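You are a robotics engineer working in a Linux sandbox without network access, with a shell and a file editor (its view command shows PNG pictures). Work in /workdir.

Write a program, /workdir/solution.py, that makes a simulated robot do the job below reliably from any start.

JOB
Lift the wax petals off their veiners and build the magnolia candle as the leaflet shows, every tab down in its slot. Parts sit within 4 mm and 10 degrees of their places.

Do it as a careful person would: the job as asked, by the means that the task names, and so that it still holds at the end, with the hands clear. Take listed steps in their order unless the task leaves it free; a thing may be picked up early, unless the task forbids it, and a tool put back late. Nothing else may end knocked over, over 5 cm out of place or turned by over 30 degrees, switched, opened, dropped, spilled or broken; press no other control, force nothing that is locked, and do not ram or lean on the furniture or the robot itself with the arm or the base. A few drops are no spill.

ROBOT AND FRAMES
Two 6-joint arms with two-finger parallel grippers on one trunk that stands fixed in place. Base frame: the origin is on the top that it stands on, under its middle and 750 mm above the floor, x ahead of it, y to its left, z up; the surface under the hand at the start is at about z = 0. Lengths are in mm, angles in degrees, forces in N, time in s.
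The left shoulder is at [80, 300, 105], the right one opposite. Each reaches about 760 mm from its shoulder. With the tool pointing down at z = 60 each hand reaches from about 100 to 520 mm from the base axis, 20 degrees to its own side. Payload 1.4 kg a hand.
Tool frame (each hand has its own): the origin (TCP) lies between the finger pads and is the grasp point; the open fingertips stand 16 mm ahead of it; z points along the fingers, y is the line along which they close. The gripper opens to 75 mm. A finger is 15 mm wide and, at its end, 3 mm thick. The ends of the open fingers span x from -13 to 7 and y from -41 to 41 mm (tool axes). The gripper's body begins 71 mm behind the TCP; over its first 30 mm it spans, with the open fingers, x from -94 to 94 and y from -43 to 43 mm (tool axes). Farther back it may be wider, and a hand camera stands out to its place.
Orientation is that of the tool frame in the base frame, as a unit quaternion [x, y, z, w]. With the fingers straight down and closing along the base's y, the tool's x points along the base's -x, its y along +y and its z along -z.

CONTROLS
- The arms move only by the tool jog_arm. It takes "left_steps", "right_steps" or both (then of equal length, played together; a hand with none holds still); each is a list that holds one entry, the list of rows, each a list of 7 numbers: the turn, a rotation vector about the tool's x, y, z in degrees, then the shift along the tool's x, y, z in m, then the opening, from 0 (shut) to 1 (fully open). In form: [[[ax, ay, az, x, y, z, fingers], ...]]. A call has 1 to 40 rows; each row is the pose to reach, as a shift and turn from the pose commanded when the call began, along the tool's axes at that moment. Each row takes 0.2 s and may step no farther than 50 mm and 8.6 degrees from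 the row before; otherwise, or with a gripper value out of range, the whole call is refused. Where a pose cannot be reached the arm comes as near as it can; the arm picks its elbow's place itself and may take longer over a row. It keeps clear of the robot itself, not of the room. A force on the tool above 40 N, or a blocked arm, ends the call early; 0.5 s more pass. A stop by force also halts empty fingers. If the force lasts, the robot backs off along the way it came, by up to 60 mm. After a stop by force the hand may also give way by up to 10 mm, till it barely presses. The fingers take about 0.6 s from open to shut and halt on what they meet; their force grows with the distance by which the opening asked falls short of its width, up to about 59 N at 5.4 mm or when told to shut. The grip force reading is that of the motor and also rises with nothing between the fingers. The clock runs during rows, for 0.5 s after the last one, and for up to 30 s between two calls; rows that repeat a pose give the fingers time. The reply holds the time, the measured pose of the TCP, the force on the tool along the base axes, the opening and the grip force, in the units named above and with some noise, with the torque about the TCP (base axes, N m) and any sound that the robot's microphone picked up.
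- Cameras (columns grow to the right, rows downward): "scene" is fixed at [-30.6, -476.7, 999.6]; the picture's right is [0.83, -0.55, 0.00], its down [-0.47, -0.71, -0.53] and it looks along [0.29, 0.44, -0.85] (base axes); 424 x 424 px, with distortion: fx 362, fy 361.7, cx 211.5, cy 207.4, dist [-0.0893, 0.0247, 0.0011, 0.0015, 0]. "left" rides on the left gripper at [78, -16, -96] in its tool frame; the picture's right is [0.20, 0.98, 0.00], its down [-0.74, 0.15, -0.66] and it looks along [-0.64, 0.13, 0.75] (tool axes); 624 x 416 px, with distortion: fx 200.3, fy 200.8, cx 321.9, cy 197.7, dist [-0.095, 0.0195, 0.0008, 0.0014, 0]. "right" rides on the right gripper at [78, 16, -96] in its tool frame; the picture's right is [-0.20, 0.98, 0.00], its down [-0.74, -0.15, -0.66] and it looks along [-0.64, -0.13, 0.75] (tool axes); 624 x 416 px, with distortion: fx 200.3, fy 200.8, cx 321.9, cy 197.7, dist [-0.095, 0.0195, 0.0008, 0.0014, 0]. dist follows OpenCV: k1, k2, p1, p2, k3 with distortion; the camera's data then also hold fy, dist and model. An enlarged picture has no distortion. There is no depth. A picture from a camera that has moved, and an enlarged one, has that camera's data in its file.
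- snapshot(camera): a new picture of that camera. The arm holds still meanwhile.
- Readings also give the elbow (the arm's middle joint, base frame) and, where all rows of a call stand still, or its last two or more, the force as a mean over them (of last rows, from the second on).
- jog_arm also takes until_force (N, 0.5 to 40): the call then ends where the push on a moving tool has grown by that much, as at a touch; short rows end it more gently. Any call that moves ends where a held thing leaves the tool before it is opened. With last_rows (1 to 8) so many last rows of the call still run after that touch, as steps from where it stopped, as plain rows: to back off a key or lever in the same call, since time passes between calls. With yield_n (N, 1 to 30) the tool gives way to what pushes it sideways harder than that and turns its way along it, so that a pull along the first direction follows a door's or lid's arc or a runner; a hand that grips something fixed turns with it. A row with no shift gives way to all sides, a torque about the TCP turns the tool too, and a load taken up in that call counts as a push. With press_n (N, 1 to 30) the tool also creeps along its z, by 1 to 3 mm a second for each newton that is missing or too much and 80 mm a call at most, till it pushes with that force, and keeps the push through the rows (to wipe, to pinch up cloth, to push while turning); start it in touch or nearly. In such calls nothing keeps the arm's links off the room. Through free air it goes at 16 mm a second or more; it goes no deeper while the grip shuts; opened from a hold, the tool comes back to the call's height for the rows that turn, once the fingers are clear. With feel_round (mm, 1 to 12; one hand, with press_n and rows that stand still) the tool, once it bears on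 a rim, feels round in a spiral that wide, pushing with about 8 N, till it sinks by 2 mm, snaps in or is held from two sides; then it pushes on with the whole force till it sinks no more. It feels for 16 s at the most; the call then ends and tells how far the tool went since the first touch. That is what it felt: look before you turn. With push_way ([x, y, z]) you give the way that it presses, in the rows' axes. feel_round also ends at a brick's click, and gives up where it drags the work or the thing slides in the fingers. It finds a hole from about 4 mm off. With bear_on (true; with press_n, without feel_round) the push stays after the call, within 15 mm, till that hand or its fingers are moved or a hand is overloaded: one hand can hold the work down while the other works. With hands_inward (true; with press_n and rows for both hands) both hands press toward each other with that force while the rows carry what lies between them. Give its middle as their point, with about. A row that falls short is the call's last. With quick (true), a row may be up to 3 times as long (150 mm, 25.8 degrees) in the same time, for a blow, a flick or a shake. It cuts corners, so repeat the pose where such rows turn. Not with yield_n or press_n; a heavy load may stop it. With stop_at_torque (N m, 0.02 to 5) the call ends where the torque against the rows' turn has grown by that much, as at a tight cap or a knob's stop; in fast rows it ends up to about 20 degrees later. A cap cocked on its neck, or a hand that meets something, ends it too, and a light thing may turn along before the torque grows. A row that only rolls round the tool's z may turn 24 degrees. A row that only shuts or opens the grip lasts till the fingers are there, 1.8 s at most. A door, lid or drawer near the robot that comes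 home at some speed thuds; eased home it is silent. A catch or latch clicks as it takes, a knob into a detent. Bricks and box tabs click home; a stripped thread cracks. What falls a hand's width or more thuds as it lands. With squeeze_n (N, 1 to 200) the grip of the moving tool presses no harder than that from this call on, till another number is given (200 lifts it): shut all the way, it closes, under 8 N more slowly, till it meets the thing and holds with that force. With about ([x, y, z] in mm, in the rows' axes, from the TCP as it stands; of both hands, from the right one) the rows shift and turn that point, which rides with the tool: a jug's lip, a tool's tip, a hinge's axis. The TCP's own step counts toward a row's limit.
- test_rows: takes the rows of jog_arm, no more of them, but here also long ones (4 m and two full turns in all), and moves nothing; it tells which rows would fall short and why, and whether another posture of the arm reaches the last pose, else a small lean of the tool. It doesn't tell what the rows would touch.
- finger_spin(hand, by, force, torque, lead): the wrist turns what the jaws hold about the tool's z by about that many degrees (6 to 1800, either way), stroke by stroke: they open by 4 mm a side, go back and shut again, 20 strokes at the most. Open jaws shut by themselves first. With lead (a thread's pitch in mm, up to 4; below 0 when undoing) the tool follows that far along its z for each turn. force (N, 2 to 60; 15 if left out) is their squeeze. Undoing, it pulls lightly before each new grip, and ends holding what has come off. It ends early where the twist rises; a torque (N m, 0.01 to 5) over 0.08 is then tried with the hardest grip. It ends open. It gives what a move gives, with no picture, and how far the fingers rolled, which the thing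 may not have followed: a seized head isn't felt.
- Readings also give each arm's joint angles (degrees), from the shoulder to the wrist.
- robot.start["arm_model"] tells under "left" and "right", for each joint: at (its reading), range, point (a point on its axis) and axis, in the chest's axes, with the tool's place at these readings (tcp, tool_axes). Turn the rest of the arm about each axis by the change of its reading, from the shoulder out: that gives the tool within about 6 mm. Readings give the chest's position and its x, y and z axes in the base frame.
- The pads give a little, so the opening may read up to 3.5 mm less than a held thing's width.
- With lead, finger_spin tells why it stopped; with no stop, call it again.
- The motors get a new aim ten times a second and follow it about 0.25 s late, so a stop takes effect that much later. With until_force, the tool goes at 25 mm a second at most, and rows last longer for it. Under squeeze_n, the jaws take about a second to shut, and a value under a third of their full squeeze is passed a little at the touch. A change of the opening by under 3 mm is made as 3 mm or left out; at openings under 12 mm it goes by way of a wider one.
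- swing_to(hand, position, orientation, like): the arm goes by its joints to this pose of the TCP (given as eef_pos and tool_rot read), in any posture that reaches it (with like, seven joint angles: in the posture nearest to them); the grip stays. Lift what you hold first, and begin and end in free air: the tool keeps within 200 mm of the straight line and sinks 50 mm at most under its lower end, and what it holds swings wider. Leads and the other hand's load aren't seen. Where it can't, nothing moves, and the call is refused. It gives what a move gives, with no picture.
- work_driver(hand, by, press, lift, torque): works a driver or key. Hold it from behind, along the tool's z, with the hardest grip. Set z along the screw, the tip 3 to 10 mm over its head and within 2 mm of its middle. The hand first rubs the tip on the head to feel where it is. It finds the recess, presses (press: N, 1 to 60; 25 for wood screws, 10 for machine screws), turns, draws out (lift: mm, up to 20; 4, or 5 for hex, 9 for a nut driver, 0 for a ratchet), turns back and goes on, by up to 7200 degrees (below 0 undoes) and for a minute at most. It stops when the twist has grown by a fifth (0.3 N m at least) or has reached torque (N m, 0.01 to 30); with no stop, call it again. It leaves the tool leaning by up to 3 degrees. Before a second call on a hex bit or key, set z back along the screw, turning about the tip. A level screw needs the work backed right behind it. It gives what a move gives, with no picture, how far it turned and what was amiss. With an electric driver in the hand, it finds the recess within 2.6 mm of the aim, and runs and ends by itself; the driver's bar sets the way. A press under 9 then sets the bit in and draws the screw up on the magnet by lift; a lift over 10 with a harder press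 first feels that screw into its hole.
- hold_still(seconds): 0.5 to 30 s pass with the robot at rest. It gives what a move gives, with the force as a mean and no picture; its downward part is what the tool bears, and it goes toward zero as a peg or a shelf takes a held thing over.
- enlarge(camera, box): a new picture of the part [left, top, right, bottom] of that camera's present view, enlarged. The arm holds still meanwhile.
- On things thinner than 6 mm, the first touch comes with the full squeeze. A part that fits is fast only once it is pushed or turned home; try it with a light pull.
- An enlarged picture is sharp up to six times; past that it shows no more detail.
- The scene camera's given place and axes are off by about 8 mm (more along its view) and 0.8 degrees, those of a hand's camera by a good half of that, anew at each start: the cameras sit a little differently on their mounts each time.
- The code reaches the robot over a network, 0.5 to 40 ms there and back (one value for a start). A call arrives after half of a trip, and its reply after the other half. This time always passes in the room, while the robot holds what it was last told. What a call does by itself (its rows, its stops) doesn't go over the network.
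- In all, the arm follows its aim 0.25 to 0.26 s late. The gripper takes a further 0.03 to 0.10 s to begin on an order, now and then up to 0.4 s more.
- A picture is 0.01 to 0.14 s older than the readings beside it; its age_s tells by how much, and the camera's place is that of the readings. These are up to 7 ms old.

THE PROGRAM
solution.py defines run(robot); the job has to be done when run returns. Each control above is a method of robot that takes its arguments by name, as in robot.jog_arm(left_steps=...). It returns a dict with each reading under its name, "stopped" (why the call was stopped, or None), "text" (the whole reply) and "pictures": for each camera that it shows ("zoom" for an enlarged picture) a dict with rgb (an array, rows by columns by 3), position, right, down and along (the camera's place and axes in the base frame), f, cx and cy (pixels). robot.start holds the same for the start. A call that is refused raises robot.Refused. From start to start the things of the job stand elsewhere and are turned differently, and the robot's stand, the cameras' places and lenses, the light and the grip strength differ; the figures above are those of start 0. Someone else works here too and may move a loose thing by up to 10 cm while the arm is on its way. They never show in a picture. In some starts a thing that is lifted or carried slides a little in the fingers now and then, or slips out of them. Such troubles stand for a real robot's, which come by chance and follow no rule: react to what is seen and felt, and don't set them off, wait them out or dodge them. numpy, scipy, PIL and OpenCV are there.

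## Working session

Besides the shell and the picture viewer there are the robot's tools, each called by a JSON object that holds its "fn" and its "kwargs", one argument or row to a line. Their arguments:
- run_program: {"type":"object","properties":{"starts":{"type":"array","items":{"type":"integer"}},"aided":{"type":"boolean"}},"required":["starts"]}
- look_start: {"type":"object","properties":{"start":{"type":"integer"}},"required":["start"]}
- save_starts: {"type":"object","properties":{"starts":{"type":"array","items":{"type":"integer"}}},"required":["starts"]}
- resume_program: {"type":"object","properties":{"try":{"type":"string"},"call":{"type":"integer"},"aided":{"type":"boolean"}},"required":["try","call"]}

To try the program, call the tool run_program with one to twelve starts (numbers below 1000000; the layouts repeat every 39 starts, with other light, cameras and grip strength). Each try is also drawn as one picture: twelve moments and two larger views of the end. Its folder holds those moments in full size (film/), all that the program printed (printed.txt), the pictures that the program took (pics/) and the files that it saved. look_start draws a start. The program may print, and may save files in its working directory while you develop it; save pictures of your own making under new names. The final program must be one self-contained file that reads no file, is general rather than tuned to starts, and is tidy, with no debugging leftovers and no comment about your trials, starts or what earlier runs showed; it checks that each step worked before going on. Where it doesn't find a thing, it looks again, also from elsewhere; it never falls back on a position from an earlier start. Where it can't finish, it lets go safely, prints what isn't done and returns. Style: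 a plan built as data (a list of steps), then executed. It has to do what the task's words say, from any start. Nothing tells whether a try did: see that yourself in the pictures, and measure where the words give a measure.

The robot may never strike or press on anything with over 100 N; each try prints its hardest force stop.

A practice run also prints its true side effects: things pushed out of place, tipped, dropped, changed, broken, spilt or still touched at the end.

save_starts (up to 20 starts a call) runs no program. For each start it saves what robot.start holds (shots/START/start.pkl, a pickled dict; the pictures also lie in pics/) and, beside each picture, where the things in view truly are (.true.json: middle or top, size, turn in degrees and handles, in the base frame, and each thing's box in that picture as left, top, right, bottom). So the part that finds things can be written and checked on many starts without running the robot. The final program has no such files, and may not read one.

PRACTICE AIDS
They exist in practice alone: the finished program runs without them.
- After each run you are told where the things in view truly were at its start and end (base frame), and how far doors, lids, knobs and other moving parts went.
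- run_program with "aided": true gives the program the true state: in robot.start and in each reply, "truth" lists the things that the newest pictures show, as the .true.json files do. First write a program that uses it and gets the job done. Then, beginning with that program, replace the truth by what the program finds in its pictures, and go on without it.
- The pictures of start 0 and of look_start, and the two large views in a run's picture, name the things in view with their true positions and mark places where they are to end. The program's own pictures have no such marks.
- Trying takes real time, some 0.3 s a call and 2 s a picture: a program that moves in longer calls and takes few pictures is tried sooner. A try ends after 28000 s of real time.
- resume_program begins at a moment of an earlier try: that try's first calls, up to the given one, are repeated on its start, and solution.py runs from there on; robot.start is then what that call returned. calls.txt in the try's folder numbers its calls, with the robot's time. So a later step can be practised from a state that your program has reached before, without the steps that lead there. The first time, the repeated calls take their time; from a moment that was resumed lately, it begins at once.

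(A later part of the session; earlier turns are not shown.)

View /workdir/runs/067_start34/film.png

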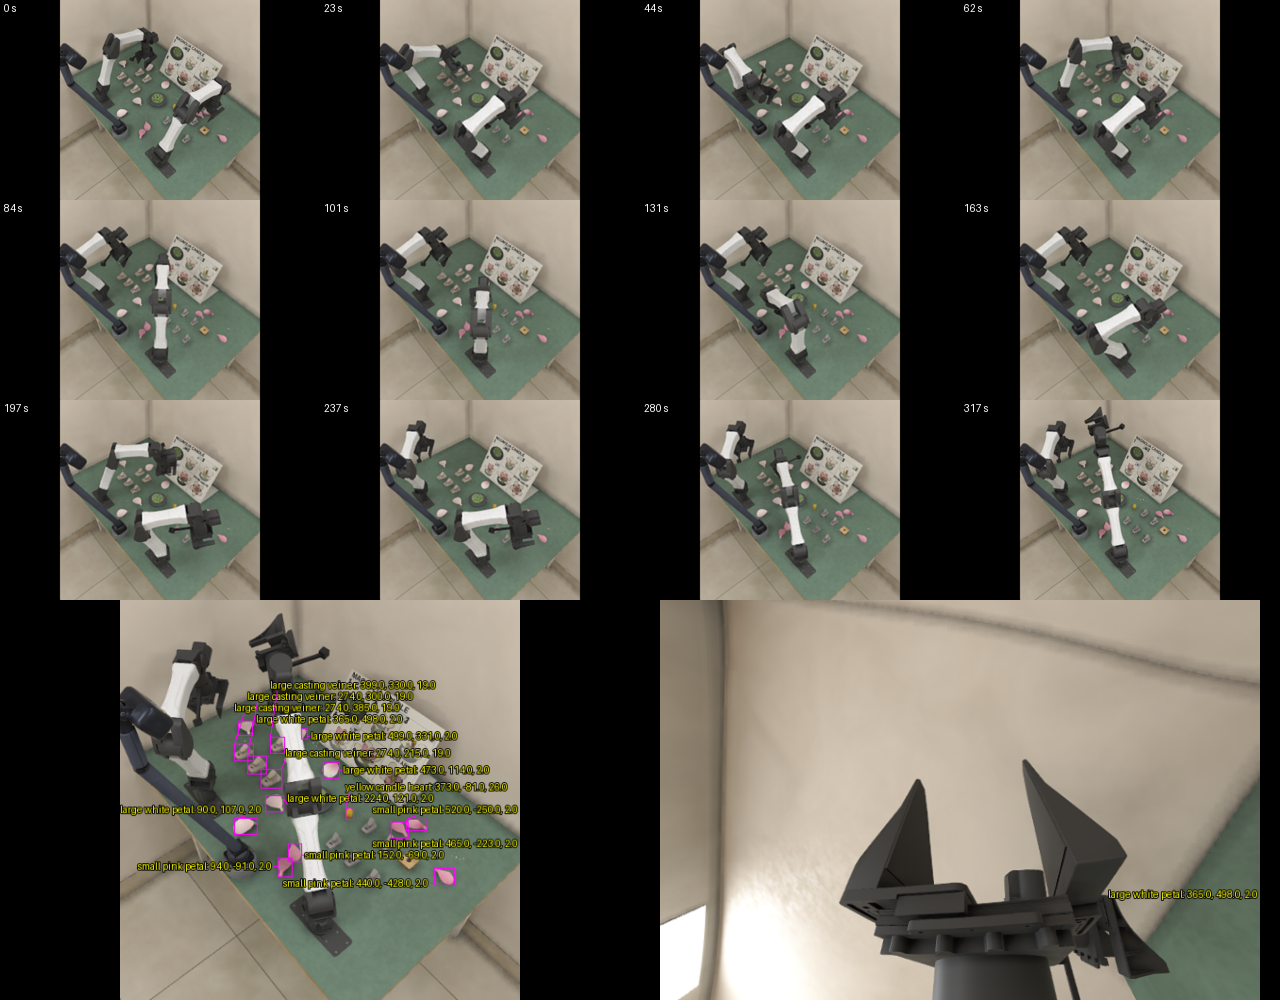

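```bash
cd /workdir; wc -l parts/*; cat parts/a_geometry* parts/b_arm*
```

```text
   104 parts/a_geometry.py
   218 parts/b_arm.py
   196 parts/c_room.py
   170 parts/d_shapes.py
   158 parts/e_vision.py
   235 parts/f_finding.py
   334 parts/g_planning.py
   289 parts/h_workshop.py
   588 parts/i_building.py
  2292 total
"""Builds the magnolia candle: white petals, then the heart, then pink petals.

The hand cameras fit shape models to the outlines that they see. That calibrates the arms on
the flower base, finds the parts, and measures each held part against its slot before it goes in.
Lengths are in mm and angles in degrees; a pose is a 4 x 4 matrix, a twist is (radians, mm).
"""
import functools
import itertools
from dataclasses import dataclass, replace

import cv2
import numpy as np
from scipy.interpolate import CubicSpline
from scipy.ndimage import gaussian_filter1d
from scipy.optimize import least_squares
from scipy.spatial.transform import Rotation

cv2.setNumThreads(1)


class Setback(Exception):
    """A step went wrong in a way that a fresh look and another try may mend."""


# ---------------------------------------------------------------- geometry

DOWN = np.diag([-1.0, 1.0, -1.0])
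UP = np.array([0.0, 0.0, 1.0])


def rot(axis, degrees):
    angle = np.radians(np.asarray(degrees, float))
    i = "xyz".index(axis)
    j, k = (i + 1) % 3, (i + 2) % 3
    R = np.zeros(angle.shape + (3, 3))
    R[..., i, i] = 1
    R[..., j, j] = R[..., k, k] = np.cos(angle)
    R[..., k, j] = np.sin(angle)
    R[..., j, k] = -R[..., k, j]
    return R


def pose(R=np.eye(3), at=(0, 0, 0)):
    at = np.asarray(at, float)
    T = np.zeros(np.broadcast_shapes(R.shape[:-2], at.shape[:-1]) + (4, 4))
    T[..., :3, :3], T[..., :3, 3], T[..., 3, 3] = R, at, 1
    return T


def inv(T):
    R = np.swapaxes(T[..., :3, :3], -1, -2)
    return pose(R, -(R @ T[..., :3, 3:])[..., 0])


def apply(T, points):
    """Maps one point or a list of points through one pose or a stack of poses."""
    points = np.asarray(points, float)
    if points.ndim == 1:
        return T[..., :3, :3] @ points + T[..., :3, 3]
    return points @ np.swapaxes(T[..., :3, :3], -1, -2) + T[..., None, :3, 3]


def raised(T, height):
    return pose(at=np.multiply.outer(height, UP)) @ T


def from_twist(twist):
    return pose(Rotation.from_rotvec(twist[..., :3]).as_matrix(), twist[..., 3:])


def to_twist(T):
    return np.concatenate([Rotation.from_matrix(T[..., :3, :3]).as_rotvec(), T[..., :3, 3]], -1)


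def adjoint(T):
    """Carries a twist from the frame T to the frame in which T is given."""
    R = T[:3, :3]
    return np.block([[R, np.zeros((3, 3))], [np.cross(T[:3, 3], R.T).T, R]])


def spread(degrees, mm):
    """Covariance of a twist, from its standard deviations."""
    return np.diag(np.r_[np.radians(degrees) * np.ones(3), mm * np.ones(3)] ** 2)


def norm(v):
    return np.linalg.norm(v, axis=-1)


def unit(v):
    return v / np.maximum(norm(v), 1e-9)[..., None]


def angle_between(a, b):
    return np.degrees(np.arccos(np.clip((unit(a) * unit(b)).sum(-1), -1, 1)))


def heading(T):
    return np.degrees(np.arctan2(T[..., 1, 0], T[..., 0, 0]))


def grid(*axes):
    """All combinations of the given values, one row each."""
    return np.stack(np.meshgrid(*axes, indexing="ij"), -1).reshape(-1, len(axes)).astype(float)


# ---------------------------------------------------------------- arms

SIDES = {"left": 1.0, "right": -1.0}
UPPER_ARM, FOREARM, WRIST = 264.0, np.array([245.0, 0, 60]), 74.0
WRIST_TO_TCP = np.array([44.0, 0, 166.3])
JOINT_LOW = np.array([-140.0, -60, 2, -88, -75, -118])
JOINT_HIGH = np.array([140.0, 118, 170, 88, 75, 118])
FULL_OPENING = 75.0
JOINT_SCATTER = 0.12        # how far friction lets a joint stop from where it was sent
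JOINT_SETS = np.array(list(itertools.product([False, True], repeat=6)))


def chain(side, q):
    """Elbow, wrist and tool pose at the joint angles q."""
    R = rot("z", q[..., 0])
    shoulder = [60, 300 * side, 105] + R @ [20, 0, 0]
    R = R @ rot("y", q[..., 1])
    elbow = shoulder + R @ [0, 0, UPPER_ARM]
    R = R @ rot("y", q[..., 2] - 90)
    wrist = elbow + R @ FOREARM
    R = R @ rot("y", q[..., 3] - 90)
    wrist = wrist - R @ [0, 0, WRIST]
    R = R @ rot("x", q[..., 4]) @ DOWN @ rot("z", q[..., 5])
    return elbow, wrist, pose(R, wrist + R @ WRIST_TO_TCP)


def forward(side, q):
    return chain(side, q)[2]


def inverse(side, T):
    """Joint angles for the tool pose T; NaN where it is out of reach."""
    x, y, z = np.moveaxis(apply(T, -WRIST_TO_TCP) - [60, 300 * side, 105], -1, 0)
    yaw = np.arctan2(y, x)
    Q = rot("z", -np.degrees(yaw)) @ T[..., :3, :3] @ DOWN
    lean = np.arctan2(Q[..., 0, 2], Q[..., 2, 2])
    out, up = np.hypot(x, y) - 20 + WRIST * np.sin(lean), z + WRIST * np.cos(lean)
    forearm = norm(FOREARM)
    cosine = (out ** 2 + up ** 2 - UPPER_ARM ** 2 - forearm ** 2) / (2 * UPPER_ARM * forearm)
    bend = np.arccos(np.where(abs(cosine) <= 1, cosine, np.nan))
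    lift = np.arctan2(out, up) - np.arctan2(forearm * np.sin(bend), UPPER_ARM + forearm * cosine)
    elbow = bend + np.arctan2(FOREARM[2], FOREARM[0])
    return np.degrees(np.stack([yaw, lift, elbow, lean + np.pi - lift - elbow,
                                np.arcsin(np.clip(-Q[..., 1, 2], -1, 1)),
                                -np.arctan2(Q[..., 1, 0], Q[..., 1, 1])], -1))


def margin(q):
    """Degrees left before the nearest joint limit."""
    return np.nan_to_num(np.minimum(q - JOINT_LOW, JOINT_HIGH - q).min(-1), nan=-99.0)


def camera_pose(data):
    return pose(np.c_[data["right"], data["down"], data["along"]], data["position"])


class Arm:
    """One arm. Joint angles are as the motors read them, poses are calibrated."""

    def __init__(self, robot, name):
        self.robot, self.name, self.side = robot, name, SIDES[name]
        self.offsets, self.mount_error = np.zeros(6), np.zeros(6)
        self.band_bias, self.balance = np.zeros((2, 6)), np.ones(3, np.float32)
        self.opening = FULL_OPENING
        self.read(robot.start)
        self.command, self.in_step, self.too_close = self.q, False, False
        self.lens = robot.start["pictures"][name]
        self.nominal_mount = inv(forward(self.side, self.q)) @ camera_pose(self.lens)

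    def read(self, reply):
        s, j = self.side, reply[self.name + "_joint angles"]
        q = np.array([-s * j[0], j[1], j[3], j[4], s * (j[5] - 90), -s * j[6]])
        tcp = forward(s, q)[:3, 3]
        J = (forward(s, q + 0.01 * np.eye(6))[:, :3, 3] - tcp) / 0.01
        self.q = q + J @ np.linalg.solve(J.T @ J + 4 * np.eye(3), reply[self.name + "_eef_pos"] - tcp)
        self.width = reply[self.name + "_gripper_width"]

    @property
    def mount(self):
        return self.nominal_mount @ from_twist(self.mount_error)

    def tool(self, q=None):
        return forward(self.side, (self.q if q is None else q) + self.offsets)

    def solve(self, T):
        return inverse(self.side, T) - self.offsets

    def band(self, q, direction):
        """How far the command must lead each joint for it to move against its friction."""
        reach = norm(chain(self.side, q)[1][..., :2] - [60, 300 * self.side])
        half = np.zeros_like(q) + [0.36, 0, 0.75, 0.7, 0.65, 0.58]
        half[..., 1] = np.clip(0.1 + 0.0026 * reach, 0.5, 1.5)
        bias = self.band_bias
        return direction * (half + (bias[0] - bias[1]) / 2) + bias.mean(0)

    def synchronise(self):
        """Makes the robot's commanded pose known: the pose where the arm stands. If it can't, the next move will."""
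        T, s = forward(self.side, self.q), self.side
        q = self.command = self.q
        try:
            self.read(self.robot.swing_to(
                hand=self.name, position=T[:3, 3].tolist(),
                orientation=Rotation.from_matrix(T[:3, :3]).as_quat().tolist(),
                like=[float(a) for a in (-s * q[0], q[1], 0, q[2], q[3], 90 + s * q[4], -s * q[5])]))
            self.in_step = True
        except self.robot.Refused:
            self.in_step = False
            self.read(self.robot.hold_still(seconds=0.5))

    def as_rows(self, commands):
        twists = to_twist(inv(forward(self.side, self.command)) @ forward(self.side, commands))
        turns = np.degrees(twists[:, :3])
        for before, turn in zip(turns, turns[1:]):      # goes on past half a turn
            turn -= 360 * unit(turn) * (norm(turn - before) > 180)
        rows = np.c_[turns, twists[:, 3:] / 1000, np.full(len(turns), self.opening / FULL_OPENING)]
        return {self.name + "_steps": [rows.tolist()]}

    def can_follow(self, waypoints):
        """Asks the robot, which keeps clear of itself, whether it would go all the way through these waypoints."""
        legs = [np.linspace(a, b, int(self.steps(a, b, 20, 6)) + 2) for a, b in zip([self.q, *waypoints], waypoints)]
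        path = np.concatenate([leg + self.band(leg, np.sign(leg[-1] - leg[0])) for leg in legs])
        path = np.clip(path[np.linspace(0, len(path) - 1, 40).astype(int)], JOINT_LOW + 0.5, JOINT_HIGH - 0.5)
        try:
            return "would meet" not in self.robot.test_rows(**self.as_rows(path))["text"]
        except self.robot.Refused:
            return True

    def send(self, commands, **options):
        """Plays joint commands as rows; raises Setback if the robot didn't follow them all."""
        rows = []
        for a, b in zip([self.command, *commands], commands):
            parts = int(self.steps(a, b, 44, 8.0) + 1)
            rows += list(np.linspace(a, b, parts + 1)[1:])
        for first in range(0, len(rows), 21):
            chunk = np.array(rows[first:first + 21])
            try:
                reply = self.robot.jog_arm(**self.as_rows(chunk), **options)
            except self.robot.Refused as refusal:
                self.synchronise()
                raise Setback(f"a move was refused: {refusal}")
            self.read(reply)
            self.command, self.too_close = chunk[-1], "robot's body" in reply["text"]
            if reply["stopped"] or "short by" in reply["text"]:
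                self.synchronise()
                raise Setback(f"the {self.name} arm stopped short: {reply['stopped']}")

    def steps(self, a, b, mm, degrees):
        """Length of the joint move from a to b, in steps of at most the given size."""
        T = forward(self.side, np.linspace(a, b, 5))
        twists = to_twist(inv(T[:-1]) @ T[1:])
        return 4 * max(norm(twists[:, 3:]).max() / mm, np.degrees(norm(twists[:, :3])).max() / degrees)

    def follow(self, waypoints, pace=36.0, rest=2, **options):
        """Moves through joint waypoints at up to pace mm a row, leading each joint by its friction."""
        start, commands, direction = self.q, [], np.zeros(6)
        for a, b in zip([start, *waypoints], waypoints):
            direction = np.where(abs(b - a) > 0.02, np.sign(b - a), direction)
            parts = int(self.steps(a, b, pace, min(7.0, pace / 2.5)) + 1)
            path = np.linspace(a, b, parts + 1)[1 if commands else 0:]
            commands += list(path + self.band(path, direction))
        self.send(commands + commands[-1:] * rest, **options)
        moved = (direction != 0) & (abs(self.q - start) > 0.08) & (rest > 0)
        lag = np.clip(self.command - self.q - self.band(self.q, direction), -0.3, 0.3)
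        self.band_bias[0] += 0.35 * lag * (moved & (direction > 0))
        self.band_bias[1] += 0.35 * lag * (moved & (direction < 0))
        self.band_bias = np.clip(self.band_bias, -0.5, 0.5)
        if not self.in_step:
            self.synchronise()

    def rates(self, frame):
        """Turn and shift of a frame that rides on the tool, per degree of each joint, in base axes."""
        here, moved = self.tool() @ frame, self.tool(self.q + 0.01 * np.eye(6)) @ frame
        turns = Rotation.from_matrix(moved[:, :3, :3] @ here[:3, :3].T).as_rotvec(degrees=True)
        return np.c_[turns, moved[:, :3, 3] - here[:3, 3]].T / 0.01

    def miss(self, frame, goal):
        """Turn (degrees) and shift that would bring a frame on the tool to its goal."""
        here = self.tool() @ frame
        turn = Rotation.from_matrix(goal[:3, :3] @ here[:3, :3].T).as_rotvec(degrees=True)
        return np.r_[turn, goal[:3, 3] - here[:3, 3]]

    def correction(self, frame, goal, tolerance):
        """The joint move that best mends the miss, given that every joint that moves adds scatter."""
        J, miss = self.rates(frame) / tolerance[:, None], self.miss(frame, goal) / tolerance
        sets = J * JOINT_SETS[:, None, :]
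        moves = np.linalg.pinv(sets) @ miss
        moves = np.clip(self.q + moves, JOINT_LOW + 1.5, JOINT_HIGH - 1.5) - self.q
        cost = norm(moves @ J.T - miss) ** 2 + JOINT_SCATTER ** 2 * (sets ** 2).sum((1, 2))
        best = cost[1:].argmin() + 1
        return moves[best] * JOINT_SETS[best]

    def settle(self, frame, goal, tolerance, tries=6):
        """Nudges a frame on the tool to within tolerance (turns, then shifts) of its goal."""
        tolerance, shove = np.asarray(tolerance, float), np.zeros(6)
        for _ in range(tries):
            if (abs(self.miss(frame, goal)) <= tolerance).all():
                return
            before, move = self.q, self.correction(frame, goal, tolerance)
            self.follow([before + move + np.sign(move) * (shove - 0.04) * (abs(move) > 0.04)], pace=6, rest=1)
            shove = np.where((abs(move) > 0.02) & (abs(self.q - before) < 0.04), shove + 0.1, 0)
            self.expect(frame, goal, 6)

    def expect(self, frame, goal, mm):
        if norm(self.miss(frame, goal)[3:]) > mm:
            raise Setback(f"something is in the {self.name} hand's way")

    def move(self, frame, goal, pace=8):
        """A short move that takes a frame on the tool to its goal."""
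        q = self.solve(goal @ inv(frame))
        if margin(q) < -1.5:
            raise Setback(f"the {self.name} arm can't reach that pose")
        self.follow([np.clip(q, JOINT_LOW + 1.2, JOINT_HIGH - 1.2)], pace, rest=1)

    def set_fingers(self, opening, **options):
        self.opening = float(np.clip(opening, 0, FULL_OPENING))
        self.send([self.q + self.band(self.q, 0)] * 6, **options)
```

```bash
cd /workdir; cat parts/c_room* parts/h_workshop*
```

```text
# ---------------------------------------------------------------- room

# A finger's cross-sections in the tool frame: z, x of its back and front, y of its inner and outer face.
FINGER = np.array([[15.2, -4.75, 5.7, 0.15, 2.8], [13.7, -6.06, 6.75, 0.09, 3.0], [4, -14.9, 6.7, 0.07, 4.8],
                   [-3, -20.9, 6.7, 0.24, 6.06], [-10, -27.3, 6.5, 0.73, 7.35], [-20, -36.3, 6.7, 1.33, 10.8],
                   [-32, -47.2, 6.7, 2.06, 15.95], [-42, -71, 6.7, 2, 21], [-50, -92, 6.7, 2, 25],
                   [-68, -94, 6.7, 2, 27]])
CELL, CORNER, CELLS = 4.0, np.array([-160.0, -900.0]), (240, 450)
CELL_CENTRES = np.float32(CORNER + CELL * (grid(*map(np.arange, CELLS)) + 0.5)).reshape(*CELLS, 2)
LEVELS = (1.0, 9, 17, 24, 47, 60, 75, 100)      # what reaches over 24 may have a thin tip as high as a veiner's
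TALL = 1000.0
SHOVES = np.concatenate([mm * rot("z", np.arange(0, 360, 30))[:, :, 0] for mm in (30, 60)])
ROBOT_BODY = (((60, 300), 45, 150), ((60, -300), 45, 150), ((0, 0), 42, 80), ((-60, 0), 55, TALL))


def finger_points(opening):
    points = []
    for z, back, front, _, thickness in FINGER[:7]:
        across = np.linspace(back, front, int((front - back) / 10) + 2)
        outer = opening / 2 + thickness
        points += [grid(across, [-outer, outer], [z]), grid(across[[0, -1]], [-opening / 2, opening / 2], [z])]
    return np.concatenate(points)


def palm_points(side, opening):
    outer = opening / 2 + 26
    return np.concatenate([
        grid([-45, -20, 6], [-outer, outer], [-42]),
        grid([-59], [5 - outer, 22 - outer, outer - 22, outer - 5], [-37]),
        grid([-75], [-outer, 22 - outer, outer - 22, outer], [-43]),
        grid([-94], np.linspace(-outer, outer, 8), [-50, -72]),
        grid([-50, 10], np.linspace(-1, 1, 5) * max(outer, 43), [-70]),
        grid([-75, -15], [-25, 25], [-110, -150]),
        grid([84], [-16 * side - 12, -16 * side + 12], [-92]),
        grid([68, 101], [-16 * side - 12, -16 * side + 12], [-108]),
        grid([20, 45], [-10 * side], [-115])])


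def arm_points(side, q):
    """Points round the elbow, the wrist and the wrist's motor."""
    elbow, wrist, _ = chain(side, q)
    R = rot("z", q[..., 0]) @ rot("y", q[..., 1:4].sum(-1) - 180)
    ring = grid([-35, 35], [-35, 35], [0])
    return np.concatenate([elbow[..., None, :] + ring, wrist[..., None, :] + ring,
                           apply(pose(R, wrist), grid([100], [-28, 28], [-35, 70]))], -2)


def from_segment(points, a, b):
    along = np.subtract(b, a)
    share = np.clip(((points - a) * along).sum(-1) / (along ** 2).sum(-1), 0, 1)
    return norm(points - a - share[..., None] * along)


def body_room(side, q, opening):
    """How far the hand stays from what the robot keeps it off: base plates, shoulders, the mast and the upper arm."""
    elbow, _, T = chain(side, q)
    near = norm(abs(T[:, None, :2, 3]) - [[60, 300], [0, 0]]).min(-1) < 260
    points = apply(T[near], np.r_[finger_points(opening)[:16:3], palm_points(side, opening)])
    shoulder = [60, 300 * side, 105] + rot("z", q[near, :1]) @ [20, 0, 0]
    mirrored, room = np.where([0, 1, 0], abs(points), points), np.full(len(q), 60.0)
    room[near] = np.min([(abs(mirrored - [60, 300, 0]) - [38, 111, 60]).max(-1),
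                         from_segment(mirrored, (60, 300, 0), (60, 300, 105)) - 56,
                         from_segment(points, (5, 0, 0), (5, 0, 67)) - 37,
                         from_segment(points, (5, 0, 67), (-154, 0, 500)) - 22,
                         from_segment(points, shoulder, elbow[near, None]) - 40], (0, 2))
    return room


def cells(points):
    index = ((points[..., :2] - CORNER) * (1 / CELL)).astype(int)
    return np.clip(index[..., 0], 0, CELLS[0] - 1), np.clip(index[..., 1], 0, CELLS[1] - 1)


def disc(point, radius):
    x, y = CELL_CENTRES[:, :1, 0] - point[0], CELL_CENTRES[:1, :, 1] - point[1]
    return x ** 2 + y ** 2 < radius ** 2


def widened(heights, mm):
    size = 2 * round(mm / CELL) + 1
    return cv2.dilate(heights, cv2.getStructuringElement(cv2.MORPH_ELLIPSE, (size, size)))


def open_room(heights):
    """Distance from each cell to the nearest that isn't bare table."""
    return cv2.distanceTransform(np.uint8(heights == 0), cv2.DIST_L2, 5) * CELL


class Room:
    """Heights of what stands on the table: a place is free from where bare table shows through it."""

    def __init__(self):
        x, y = np.moveaxis(CELL_CENTRES, -1, 0)
        # Only the air between and above the hands' home places is taken as free unseen.
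        self.unseen = np.where((abs(y) < 430) & (x < 560), np.maximum(95, 1.5 * (x - 440)), TALL).astype(np.float32)
        self.seen = np.full(CELLS, TALL, np.float32)

    def carve(self, picture, bare):
        for level in LEVELS:
            index = np.nonzero(self.seen > level)
            points = np.c_[CELL_CENTRES[index], np.full(len(index[0]), level)]
            free = picture.lookup(bare, points) > 0
            self.seen[index[0][free], index[1][free]] = level if level > LEVELS[0] else 0

    def heights(self):
        heights = np.minimum(self.seen, self.unseen)
        for foot, radius, height in ROBOT_BODY:
            heights[disc(foot, radius)] = height
        return heights


class Obstacles:
    """A height map made ready for checking one arm's postures against it."""

    def __init__(self, arm, heights):
        self.arm, self.heights = arm, heights
        self.tight, self.medium, self.wide = (widened(heights, mm) for mm in (4, 8, 20))
        self.walls = np.where(disc((60, 300 * arm.side), 100), 0, self.medium)

    @staticmethod
    def above(heights, points):
        return (points[..., 2] - heights[cells(points)]).min(-1)

    def hand_room(self, q, opening, finger_map, palm_map):
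        arm = self.arm
        T = arm.tool(q)
        palm = np.minimum(self.above(palm_map, apply(T, palm_points(arm.side, opening))),
                          self.above(self.walls, arm_points(arm.side, q + arm.offsets)) - 35)
        return self.above(finger_map, apply(T, finger_points(opening))), palm

    def in_transit(self, q, opening, load=None, narrow=False, off_body=12):
        """Air under the lowest point of the hand and its load, with a wide berth as a rule."""
        heights = self.tight if narrow else self.wide
        air = np.minimum(*self.hand_room(q, opening, heights, heights))
        air[body_room(self.arm.side, q, opening) < off_body] = -TALL
        if load is None:
            return air
        return np.minimum(air, self.above(heights, apply(self.arm.tool(q), load)))

    def lifted(self, q, height, load=None):
        """Postures that take the hand straight up from q, leaning outward about its lowest point where they must."""
        arm, path = self.arm, []
        T, leans = arm.tool(q), np.arange(0, 50, 1.5)
        points = apply(T, [[0, 0, FINGER[0, 0]]] if load is None else load)
        pivot = points[points[:, 2].argmin()]
        swung = pose(rot("z", q[0]) @ rot("y", -leans) @ rot("z", -q[0]), pivot) @ pose(at=-pivot) @ T
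        for rise in np.linspace(0, height, int(height / 20) + 2)[1:] if height > 0 else []:
            options = arm.solve(raised(swung, rise))
            fits = margin(options) > min(2.0, margin(q))
            if not fits.any():
                break
            path.append(options[fits.argmax()])
        return path

    def stepped_out(self, q, opening):
        """The posture itself or, close to the robot's body, one with the hand shifted well clear of it."""
        arm = self.arm
        options = arm.solve(pose(at=SHOVES) @ arm.tool(q))
        options = np.r_[[q], options[margin(options) > 2]]
        return options[body_room(arm.side, options, opening).clip(max=35).argmax()]

    def route(self, goal, opening, load=None):
        """Waypoints from here to goal: up, across and down, as low as is safe; None if there are none."""
        arm = self.arm
        points = np.concatenate([finger_points(opening), palm_points(arm.side, opening)]
                                + ([] if load is None else [load]))
        lowest = [apply(arm.tool(q), points)[:, 2].min() for q in (arm.q, goal)]
        for narrow, folded, level in itertools.product((False, True), (False, True), (48, 70, 95, 120, 150, 190)):
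            up, down = (self.lifted(q, level - low, load) for q, low in zip((arm.q, goal), lowest))
            ends = np.array([([arm.q] + up)[-1], ([goal] + down)[-1]])
            across = [ends[0], *(self.stepped_out(q, opening) for q in ends), ends[1]]
            if folded:
                across[2:2] = [np.r_[q[0], -8, 75, 80, 0, q[5]] for q in across[1:3]]
            path = np.concatenate([np.linspace(a, b, int(arm.steps(a, b, 12, 4)) + 2)
                                   for a, b in zip(across, across[1:])])
            off_body = np.clip(body_room(arm.side, ends, opening).min() - 2, -3 if narrow else 12, 12)
            air = self.in_transit(path, opening, load, narrow, off_body)
            leaving = narrow * min(8, (air > 12).argmax())
            if air[leaving:].min() > 12:
                return up + across[1:-1] + down[::-1] + [goal]
        return None

    def viewpoints(self, target, distances, opening, load=None):
        """Safe postures that show the target clear of the hand, and the camera's place in each."""
        arm = self.arm
        yaw, lean, side = grid(np.arange(-180, 180, 20), np.arange(-10, 60, 12), np.arange(-48, 49, 12)).T
        bearing = np.degrees(np.arctan2(target[1] - 300 * arm.side, target[0] - 60))
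        R = rot("z", bearing) @ rot("y", -lean) @ rot("x", side) @ DOWN @ rot("z", yaw)
        sights = unit(np.array([[0, -0.3, 1], [-0.4, -0.4, 1], [0.4, -0.4, 1], [0, -0.6, 1]]))
        spots = apply(arm.mount, np.concatenate([d * sights for d in distances]))
        q = arm.solve(pose(R[:, None], target - spots @ R.transpose(0, 2, 1)).reshape(-1, 4, 4))
        q = q[(margin(q) > 4) & (abs(q[:, 0]) < 110)]
        q = q[self.in_transit(q, opening, load) > 20]
        return q, (arm.tool(q) @ arm.mount)[:, :3, 3]


# ---------------------------------------------------------------- knowing the workplace

FOLDED = np.array([0, -25, 100, 84, 0, 0.0])
GOOD_FIT = {WHITE: 0.58, PINK: 0.58, HEART: 0.45}
FINGER_SIGHTINGS = {1: 30, 3: 55, 5: FULL_OPENING}     # the opening to show after so many sightings of the base
BASE_TIERS = ((64, 14), (42, 28), (26, 36))


@dataclass(eq=False)
class Part:
    kind: Kind
    estimate: Estimate          # in the robot's frame while loose, in the flower base's once in a slot
    slot: int = None
    inspected: bool = False
    pushed: int = 0             # how often it has been pushed without being taken

    @property
    def middle(self):
        return apply(self.estimate.pose, self.kind.middle)


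class Workplace:
    """What is known of the table, and the ways to learn more. One arm works while the other is folded away."""

    def __init__(self, robot):
        self.arms = [Arm(robot, name) for name in SIDES]
        self.arm, self.room, self.base = self.arms[0], Room(), None
        self.parts, self.sightings, self.overviews, self.blanks = [], [], [], []
        self.searches = self.inspections = 0
        self.parking = {arm: FOLDED for arm in self.arms}
        self.held = self.grip = None        # the part in hand, and its pose in the tool frame

    def loose(self, kind=None):
        return [part for part in self.parts if part.slot is None and kind in (None, part.kind)]

    def seated(self, kind=None):
        return [part for part in self.parts if part.slot is not None and kind in (None, part.kind)]

    def missing(self, kind):
        return len(SLOTS[kind]) - sum(part.kind is kind for part in self.parts)

    def placed(self, part):
        return part.estimate.pose if part.slot is None else self.base @ part.estimate.pose

    def bodies(self, but=None):
        return [(part.kind.mesh, self.placed(part)) for part in self.parts if part is not but]

    def in_hand(self):
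        return [(self.held.kind.mesh, self.arm.tool() @ self.grip.pose)] if self.held else []

    def load(self):
        return apply(self.grip.pose, self.held.kind.mesh.vertices[::3]) if self.held else None

    def obstacles(self, arm, without=(), finished=False):
        """The map for one arm, leaving out some parts, or with the flower as it will be once it is finished."""
        heights = self.room.heights()
        for kind in SLOTS if finished else ():
            for slot in range(len(SLOTS[kind])):
                stamp(heights, kind, self.base @ standing(kind, slot))
        for radius, height in BASE_TIERS if self.base is not None else ():
            tier = disc(self.base[:3, 3], radius)
            heights[tier] = np.maximum(heights[tier], height)
        for part in self.parts:
            if part not in without:
                stamp(heights, part.kind, self.placed(part))
        other, = (a for a in self.arms if a is not arm)
        elbow, wrist, tool = chain(other.side, self.parking[other])
        for point, radius in ((elbow, 75), (wrist, 75), (tool[:3, 3], 70)):
            heights[disc(point, radius)] = TALL
        return Obstacles(arm, heights)

    def edge_away(self):
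        """If the robot has stopped the arm for being too close to its own body, takes the hand aside."""
        arm = self.arm
        if not arm.too_close:
            return
        obstacles, load = self.obstacles(arm), self.load()
        q = arm.solve(pose(at=SHOVES + 12 * UP) @ arm.tool())
        q = q[margin(q) > 2]
        appeal = body_room(arm.side, q, arm.width) + 3 * obstacles.in_transit(q, arm.width, load, True).clip(-30, 5)
        for stop in q[np.argsort(-appeal)]:
            if arm.can_follow([stop] + obstacles.lifted(stop, 90, load)):
                return arm.follow([stop], pace=7)

    def travel(self, q):
        arm = self.arm
        self.edge_away()
        route = self.obstacles(arm).route(q, max(arm.opening, arm.width), self.load()) if margin(q) > 0 else None
        if route is None:
            raise Setback(f"there is no free way for the {arm.name} arm")
        arm.follow(route)

    def reachable(self, arm, tools, opening):
        """Whether there is a free way to the first of these tool poses, and the robot would go on through the rest."""
        q = arm.solve(np.array(tools))
        route = self.obstacles(arm).route(q[0], opening, self.load()) if margin(q).min() > 0 else None
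        if route is None or body_room(arm.side, q, opening).min() > 30:
            return route is not None
        self.use(arm)
        if not self.held and arm.opening != opening:
            arm.set_fingers(opening)
        return arm.can_follow(route + list(q[1:]))

    def park(self):
        """Folds the working arm, as far to its own side as there is room."""
        arm, obstacles = self.arm, self.obstacles(self.arm)
        postures = FOLDED + np.outer([0, 20, 40], [arm.side, 0, 0, 0, 0, 0])
        free = np.minimum.accumulate(obstacles.in_transit(postures, FULL_OPENING)) > 30
        self.parking[arm] = postures[max(free.sum() - 1, 0)]
        if abs(arm.q - self.parking[arm]).max() > 3:
            self.travel(self.parking[arm])

    def use(self, arm):
        if arm is not self.arm:
            self.park()
            self.arm = arm
            arm.synchronise()       # a stop of the other arm changes this one's commanded pose too

    def fold_arms(self):
        for arm in self.arms:
            arm.synchronise()
            wide_view(arm)
            arm.follow(self.obstacles(arm).lifted(arm.q, 70) + [FOLDED])

    def view(self, target, distances, aside=(0, 0), arms=None):
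        """Brings a hand's camera over the target, or that far aside of it, as nearly as can be."""
        options = []
        for arm in [self.arm] if self.held else arms or self.arms:
            q, eyes = self.obstacles(arm).viewpoints(target, distances, FULL_OPENING, self.load())
            cost = angle_between(eyes - target, np.r_[aside, distances[0]]) / 4 + abs(q - arm.q).max(1) / 100
            cost += 1.5 * (arm is not self.arm) + np.maximum(abs(q[:, 0]) - 60, 0) / 20
            options += [(cost[k], arm, q[k]) for k in np.argsort(cost)[:3]]
        for _, arm, q in sorted(options, key=lambda option: option[0]):
            try:
                self.use(arm)
                arm.opening = 0 if self.held else FULL_OPENING
                return self.travel(q)
            except Setback:
                continue
        raise Setback("no camera can be brought over that place")

    def sight_base(self, expected):
        """Looks for the base from here, first where it is expected; says whether it was seen."""
        arm = self.arm
        for spots in (lambda: expected, lambda: lime_spots(wide_view(arm))[:3]):
            for spot in spots():
                picture = close_view(arm, spot, 80)
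                fit = find_base(picture, spot)
                if fit.score > 0.58 and angle_between(fit.pose[:3, 2], UP) < 14 and abs(fit.pose[2, 3]) < 50:
                    self.sightings.append(Sighting(picture, fit, True))
                    self.base = calibrate(self.arms, self.sightings, fit.pose if self.base is None else self.base)
                    return True
        return False

    def locate_base(self):
        for x, y in itertools.product((320, 230, 400), (80, -80, 240, -240)):
            self.view(np.array([x, y, 0.0]), (330, 400), arms=[self.arms[y < 0]])
            if self.sight_base([]):
                return self.arms.sort(key=lambda arm: -arm.side * self.base[1, 3])
        raise Setback("the flower base is nowhere to be seen")

    def calibrate_arm(self, which):
        """Shows the base to one arm's camera from postures as unlike as can be, and the fingers too."""
        arm, middle = self.arms[which], apply(self.base, BASE_MIDDLE)
        self.use(arm)
        q, eyes = self.obstacles(arm).viewpoints(middle, (170, 230, 300, 400), FULL_OPENING)
        usable = (angle_between(eyes - middle, UP) < 50) & (abs(q[:, 0]) < 88)
        q, appeal = q[usable], -norm(eyes - middle)[usable] / 6
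        novelty, seen = -norm(q[:, 3:] - [60, 0, 0]), 0
        for attempt in range(14):
            posture = q[(novelty + appeal).argmax()]
            unlike = norm((q - posture) * [2, 1.5, 1.5, 1.5, 1, 0.4])
            novelty = np.minimum(novelty, unlike) if attempt else unlike
            try:
                self.travel(posture)
            except Setback:
                continue
            if self.sight_base([apply(self.base, BASE_MIDDLE)]):
                seen += 1
                if seen in FINGER_SIGHTINGS:
                    self.sight_fingers(FINGER_SIGHTINGS[seen])
            if seen == 8:
                break
        if seen < 4:
            raise Setback(f"the {arm.name} arm has seen too little of the flower base")
        self.room = Room()
        for picture in self.overviews:
            self.room.carve(picture, bare_table(picture))

    def sight_fingers(self, opening):
        arm = self.arm
        arm.set_fingers(opening)
        picture = close_view(arm, apply(arm.tool(), [0, 0, -5]), 50)
        fit = find_fingers(picture)
        if fit.score > 0.5:
            self.sightings.append(Sighting(picture, fit, False))
            self.base = calibrate(self.arms, self.sightings, self.base)
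        self.overviews.append(wide_view(arm))
        arm.opening = FULL_OPENING

    def survey(self, which):
        """Maps one arm's half of the table, working outward from the base."""
        arm, (x, y) = self.arms[which], self.base[:2, 3]
        self.room.seen[disc((x, y), 72)] = 0
        for row, across in enumerate(a for a in np.arange(-400, 401, 160) * arm.side if (y + a) * arm.side > -50):
            for along in (-140, 120)[::(-1) ** row]:
                self.scan(np.array([x + along, y + across, 0]), arms=[arm])

    def search(self, kind):
        """Looks the table over again, from other places each time, until no part of this kind is missing."""
        self.blanks, self.searches = [], self.searches + 1
        aside = rot("z", 137 * self.searches)[:2, 0] * 70
        targets = list(self.base[:3, 3] + grid([-150, 0, 130], np.arange(-480, 481, 160), [0]))
        while targets and self.missing(kind):
            here = self.arm.tool()[:3, 3]
            self.scan(targets.pop(int(norm(np.array(targets) - here).argmin())), aside)

    def scan(self, target, aside=(0, 0), arms=None):
        """Maps what shows round a target, and looks closely at each patch of colour that isn't accounted for."""
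        try:
            self.view(target, (280, 340), aside, arms)
        except Setback:
            return
        picture = wide_view(self.arm)
        self.room.carve(picture, bare_table(picture))
        eye, spots = picture.camera[:3, 3], colour_spots(picture)
        for kind, place in sorted(spots, key=lambda spot: list(SLOTS).index(spot[0])):
            kinds = [k for k in {kind, WHITE if kind is PINK else kind} if self.missing(k)]
            alike = [(kind.mesh, self.placed(part)) for part in self.parts if part.kind is kind]
            known = picture.lookup(cover_of(picture, alike), place) < 1000
            tried = sum(norm(blank - place) < 25 for blank in self.blanks)
            on_table = (self.room.seen[disc(place, 60)] == 0).mean() > 0.15
            if kinds and on_table and not known and tried < 2 and angle_between(eye - place, UP) < 42:
                if not self.identify(kinds, place):
                    self.blanks.append(place)

    def fits_near(self, kind, place, pictures, others):
        """The best fit of a part on the table there and, close to the flower, of one that has fallen on it."""
        floors = (0, 18, 36) if norm(place[:2] - self.base[:2, 3]) < 100 else (0,)
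        return [find_part(kind, place, pictures, others, floor) for floor in floors]

    def identify(self, kinds, place):
        picture = close_view(self.arm, place, 60)
        self.room.carve(picture, bare_table(picture))
        fits = [Part(kind, fit) for kind in kinds for fit in self.fits_near(kind, place, [picture], self.bodies())]
        part = max(fits, key=lambda part: part.estimate.score)
        apart = all(norm(apply(self.placed(p), p.kind.middle) - part.middle) > 16 for p in self.parts)
        if part.estimate.score > GOOD_FIT[part.kind] and part.middle[2] < 75 and apart:
            self.parts.append(part)
            self.room.seen = np.minimum(self.room.seen, room_under(part.kind, part.estimate.pose))
            return True
        return False

    def measure(self, part, degrees, mm, least):
        """Fits a loose part anew from here, allowing for that much error. Where it was, it may be partly hidden."""
        kind, prior = part.kind, part.estimate.loosened(degrees, mm, part.kind.middle)
        picture = close_view(self.arm, apply(prior.pose, kind.mesh.vertices), 14)
        fit = track(picture, kind.whole, prior, cover_of(picture, self.bodies(part)), search_steps(mm))
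        as_expected = norm(apply(fit.pose, kind.middle) - part.middle) < 2 + mm
        if fit.score < (least if as_expected else GOOD_FIT[kind] - 0.1):
            raise Setback(f"the {kind.name} isn't where it was")
        part.estimate = fit

    def inspect(self, part, twice):
        """Looks down on a loose part, for its pose and the room round it; forgets it if it isn't there."""
        kind, place, others, pictures = part.kind, part.middle, self.bodies(part), []
        for aside in ((0, 0), rot("z", 137 * self.inspections)[:2, 0] * 110):
            self.view(place, (170, 220, 290), aside)
            pictures.insert(0, close_view(self.arm, place, 75))
            self.room.carve(pictures[0], bare_table(pictures[0]))
            covers = [cover_of(picture, others) for picture in pictures]
            fits = [refit(kind, part.estimate.loosened(3, 3, kind.middle), pictures, covers, search_steps(3)),
                    *self.fits_near(kind, place, pictures, others)]
            part.estimate = max(fits, key=lambda fit: fit.score)
            if part.estimate.score < 0.3 or part.estimate.score > GOOD_FIT[kind] + 0.1 and not twice:
                break
        self.inspections += 1
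        if part.estimate.score < GOOD_FIT[kind] - 0.08:
            self.parts.remove(part)
            return self.scan(place)
        self.room.seen = np.minimum(self.room.seen, room_under(kind, part.estimate.pose))
        part.inspected = True


def search_steps(mm):
    """Reaches for tracking something that may be about that far from where it is expected."""
    return (6, 5, 4, 2.5, 1.5, 0.8, 0.6, 0.6) if mm > 2 else (3, 2.5, 1.5, 0.8, 0.6, 0.6)
```

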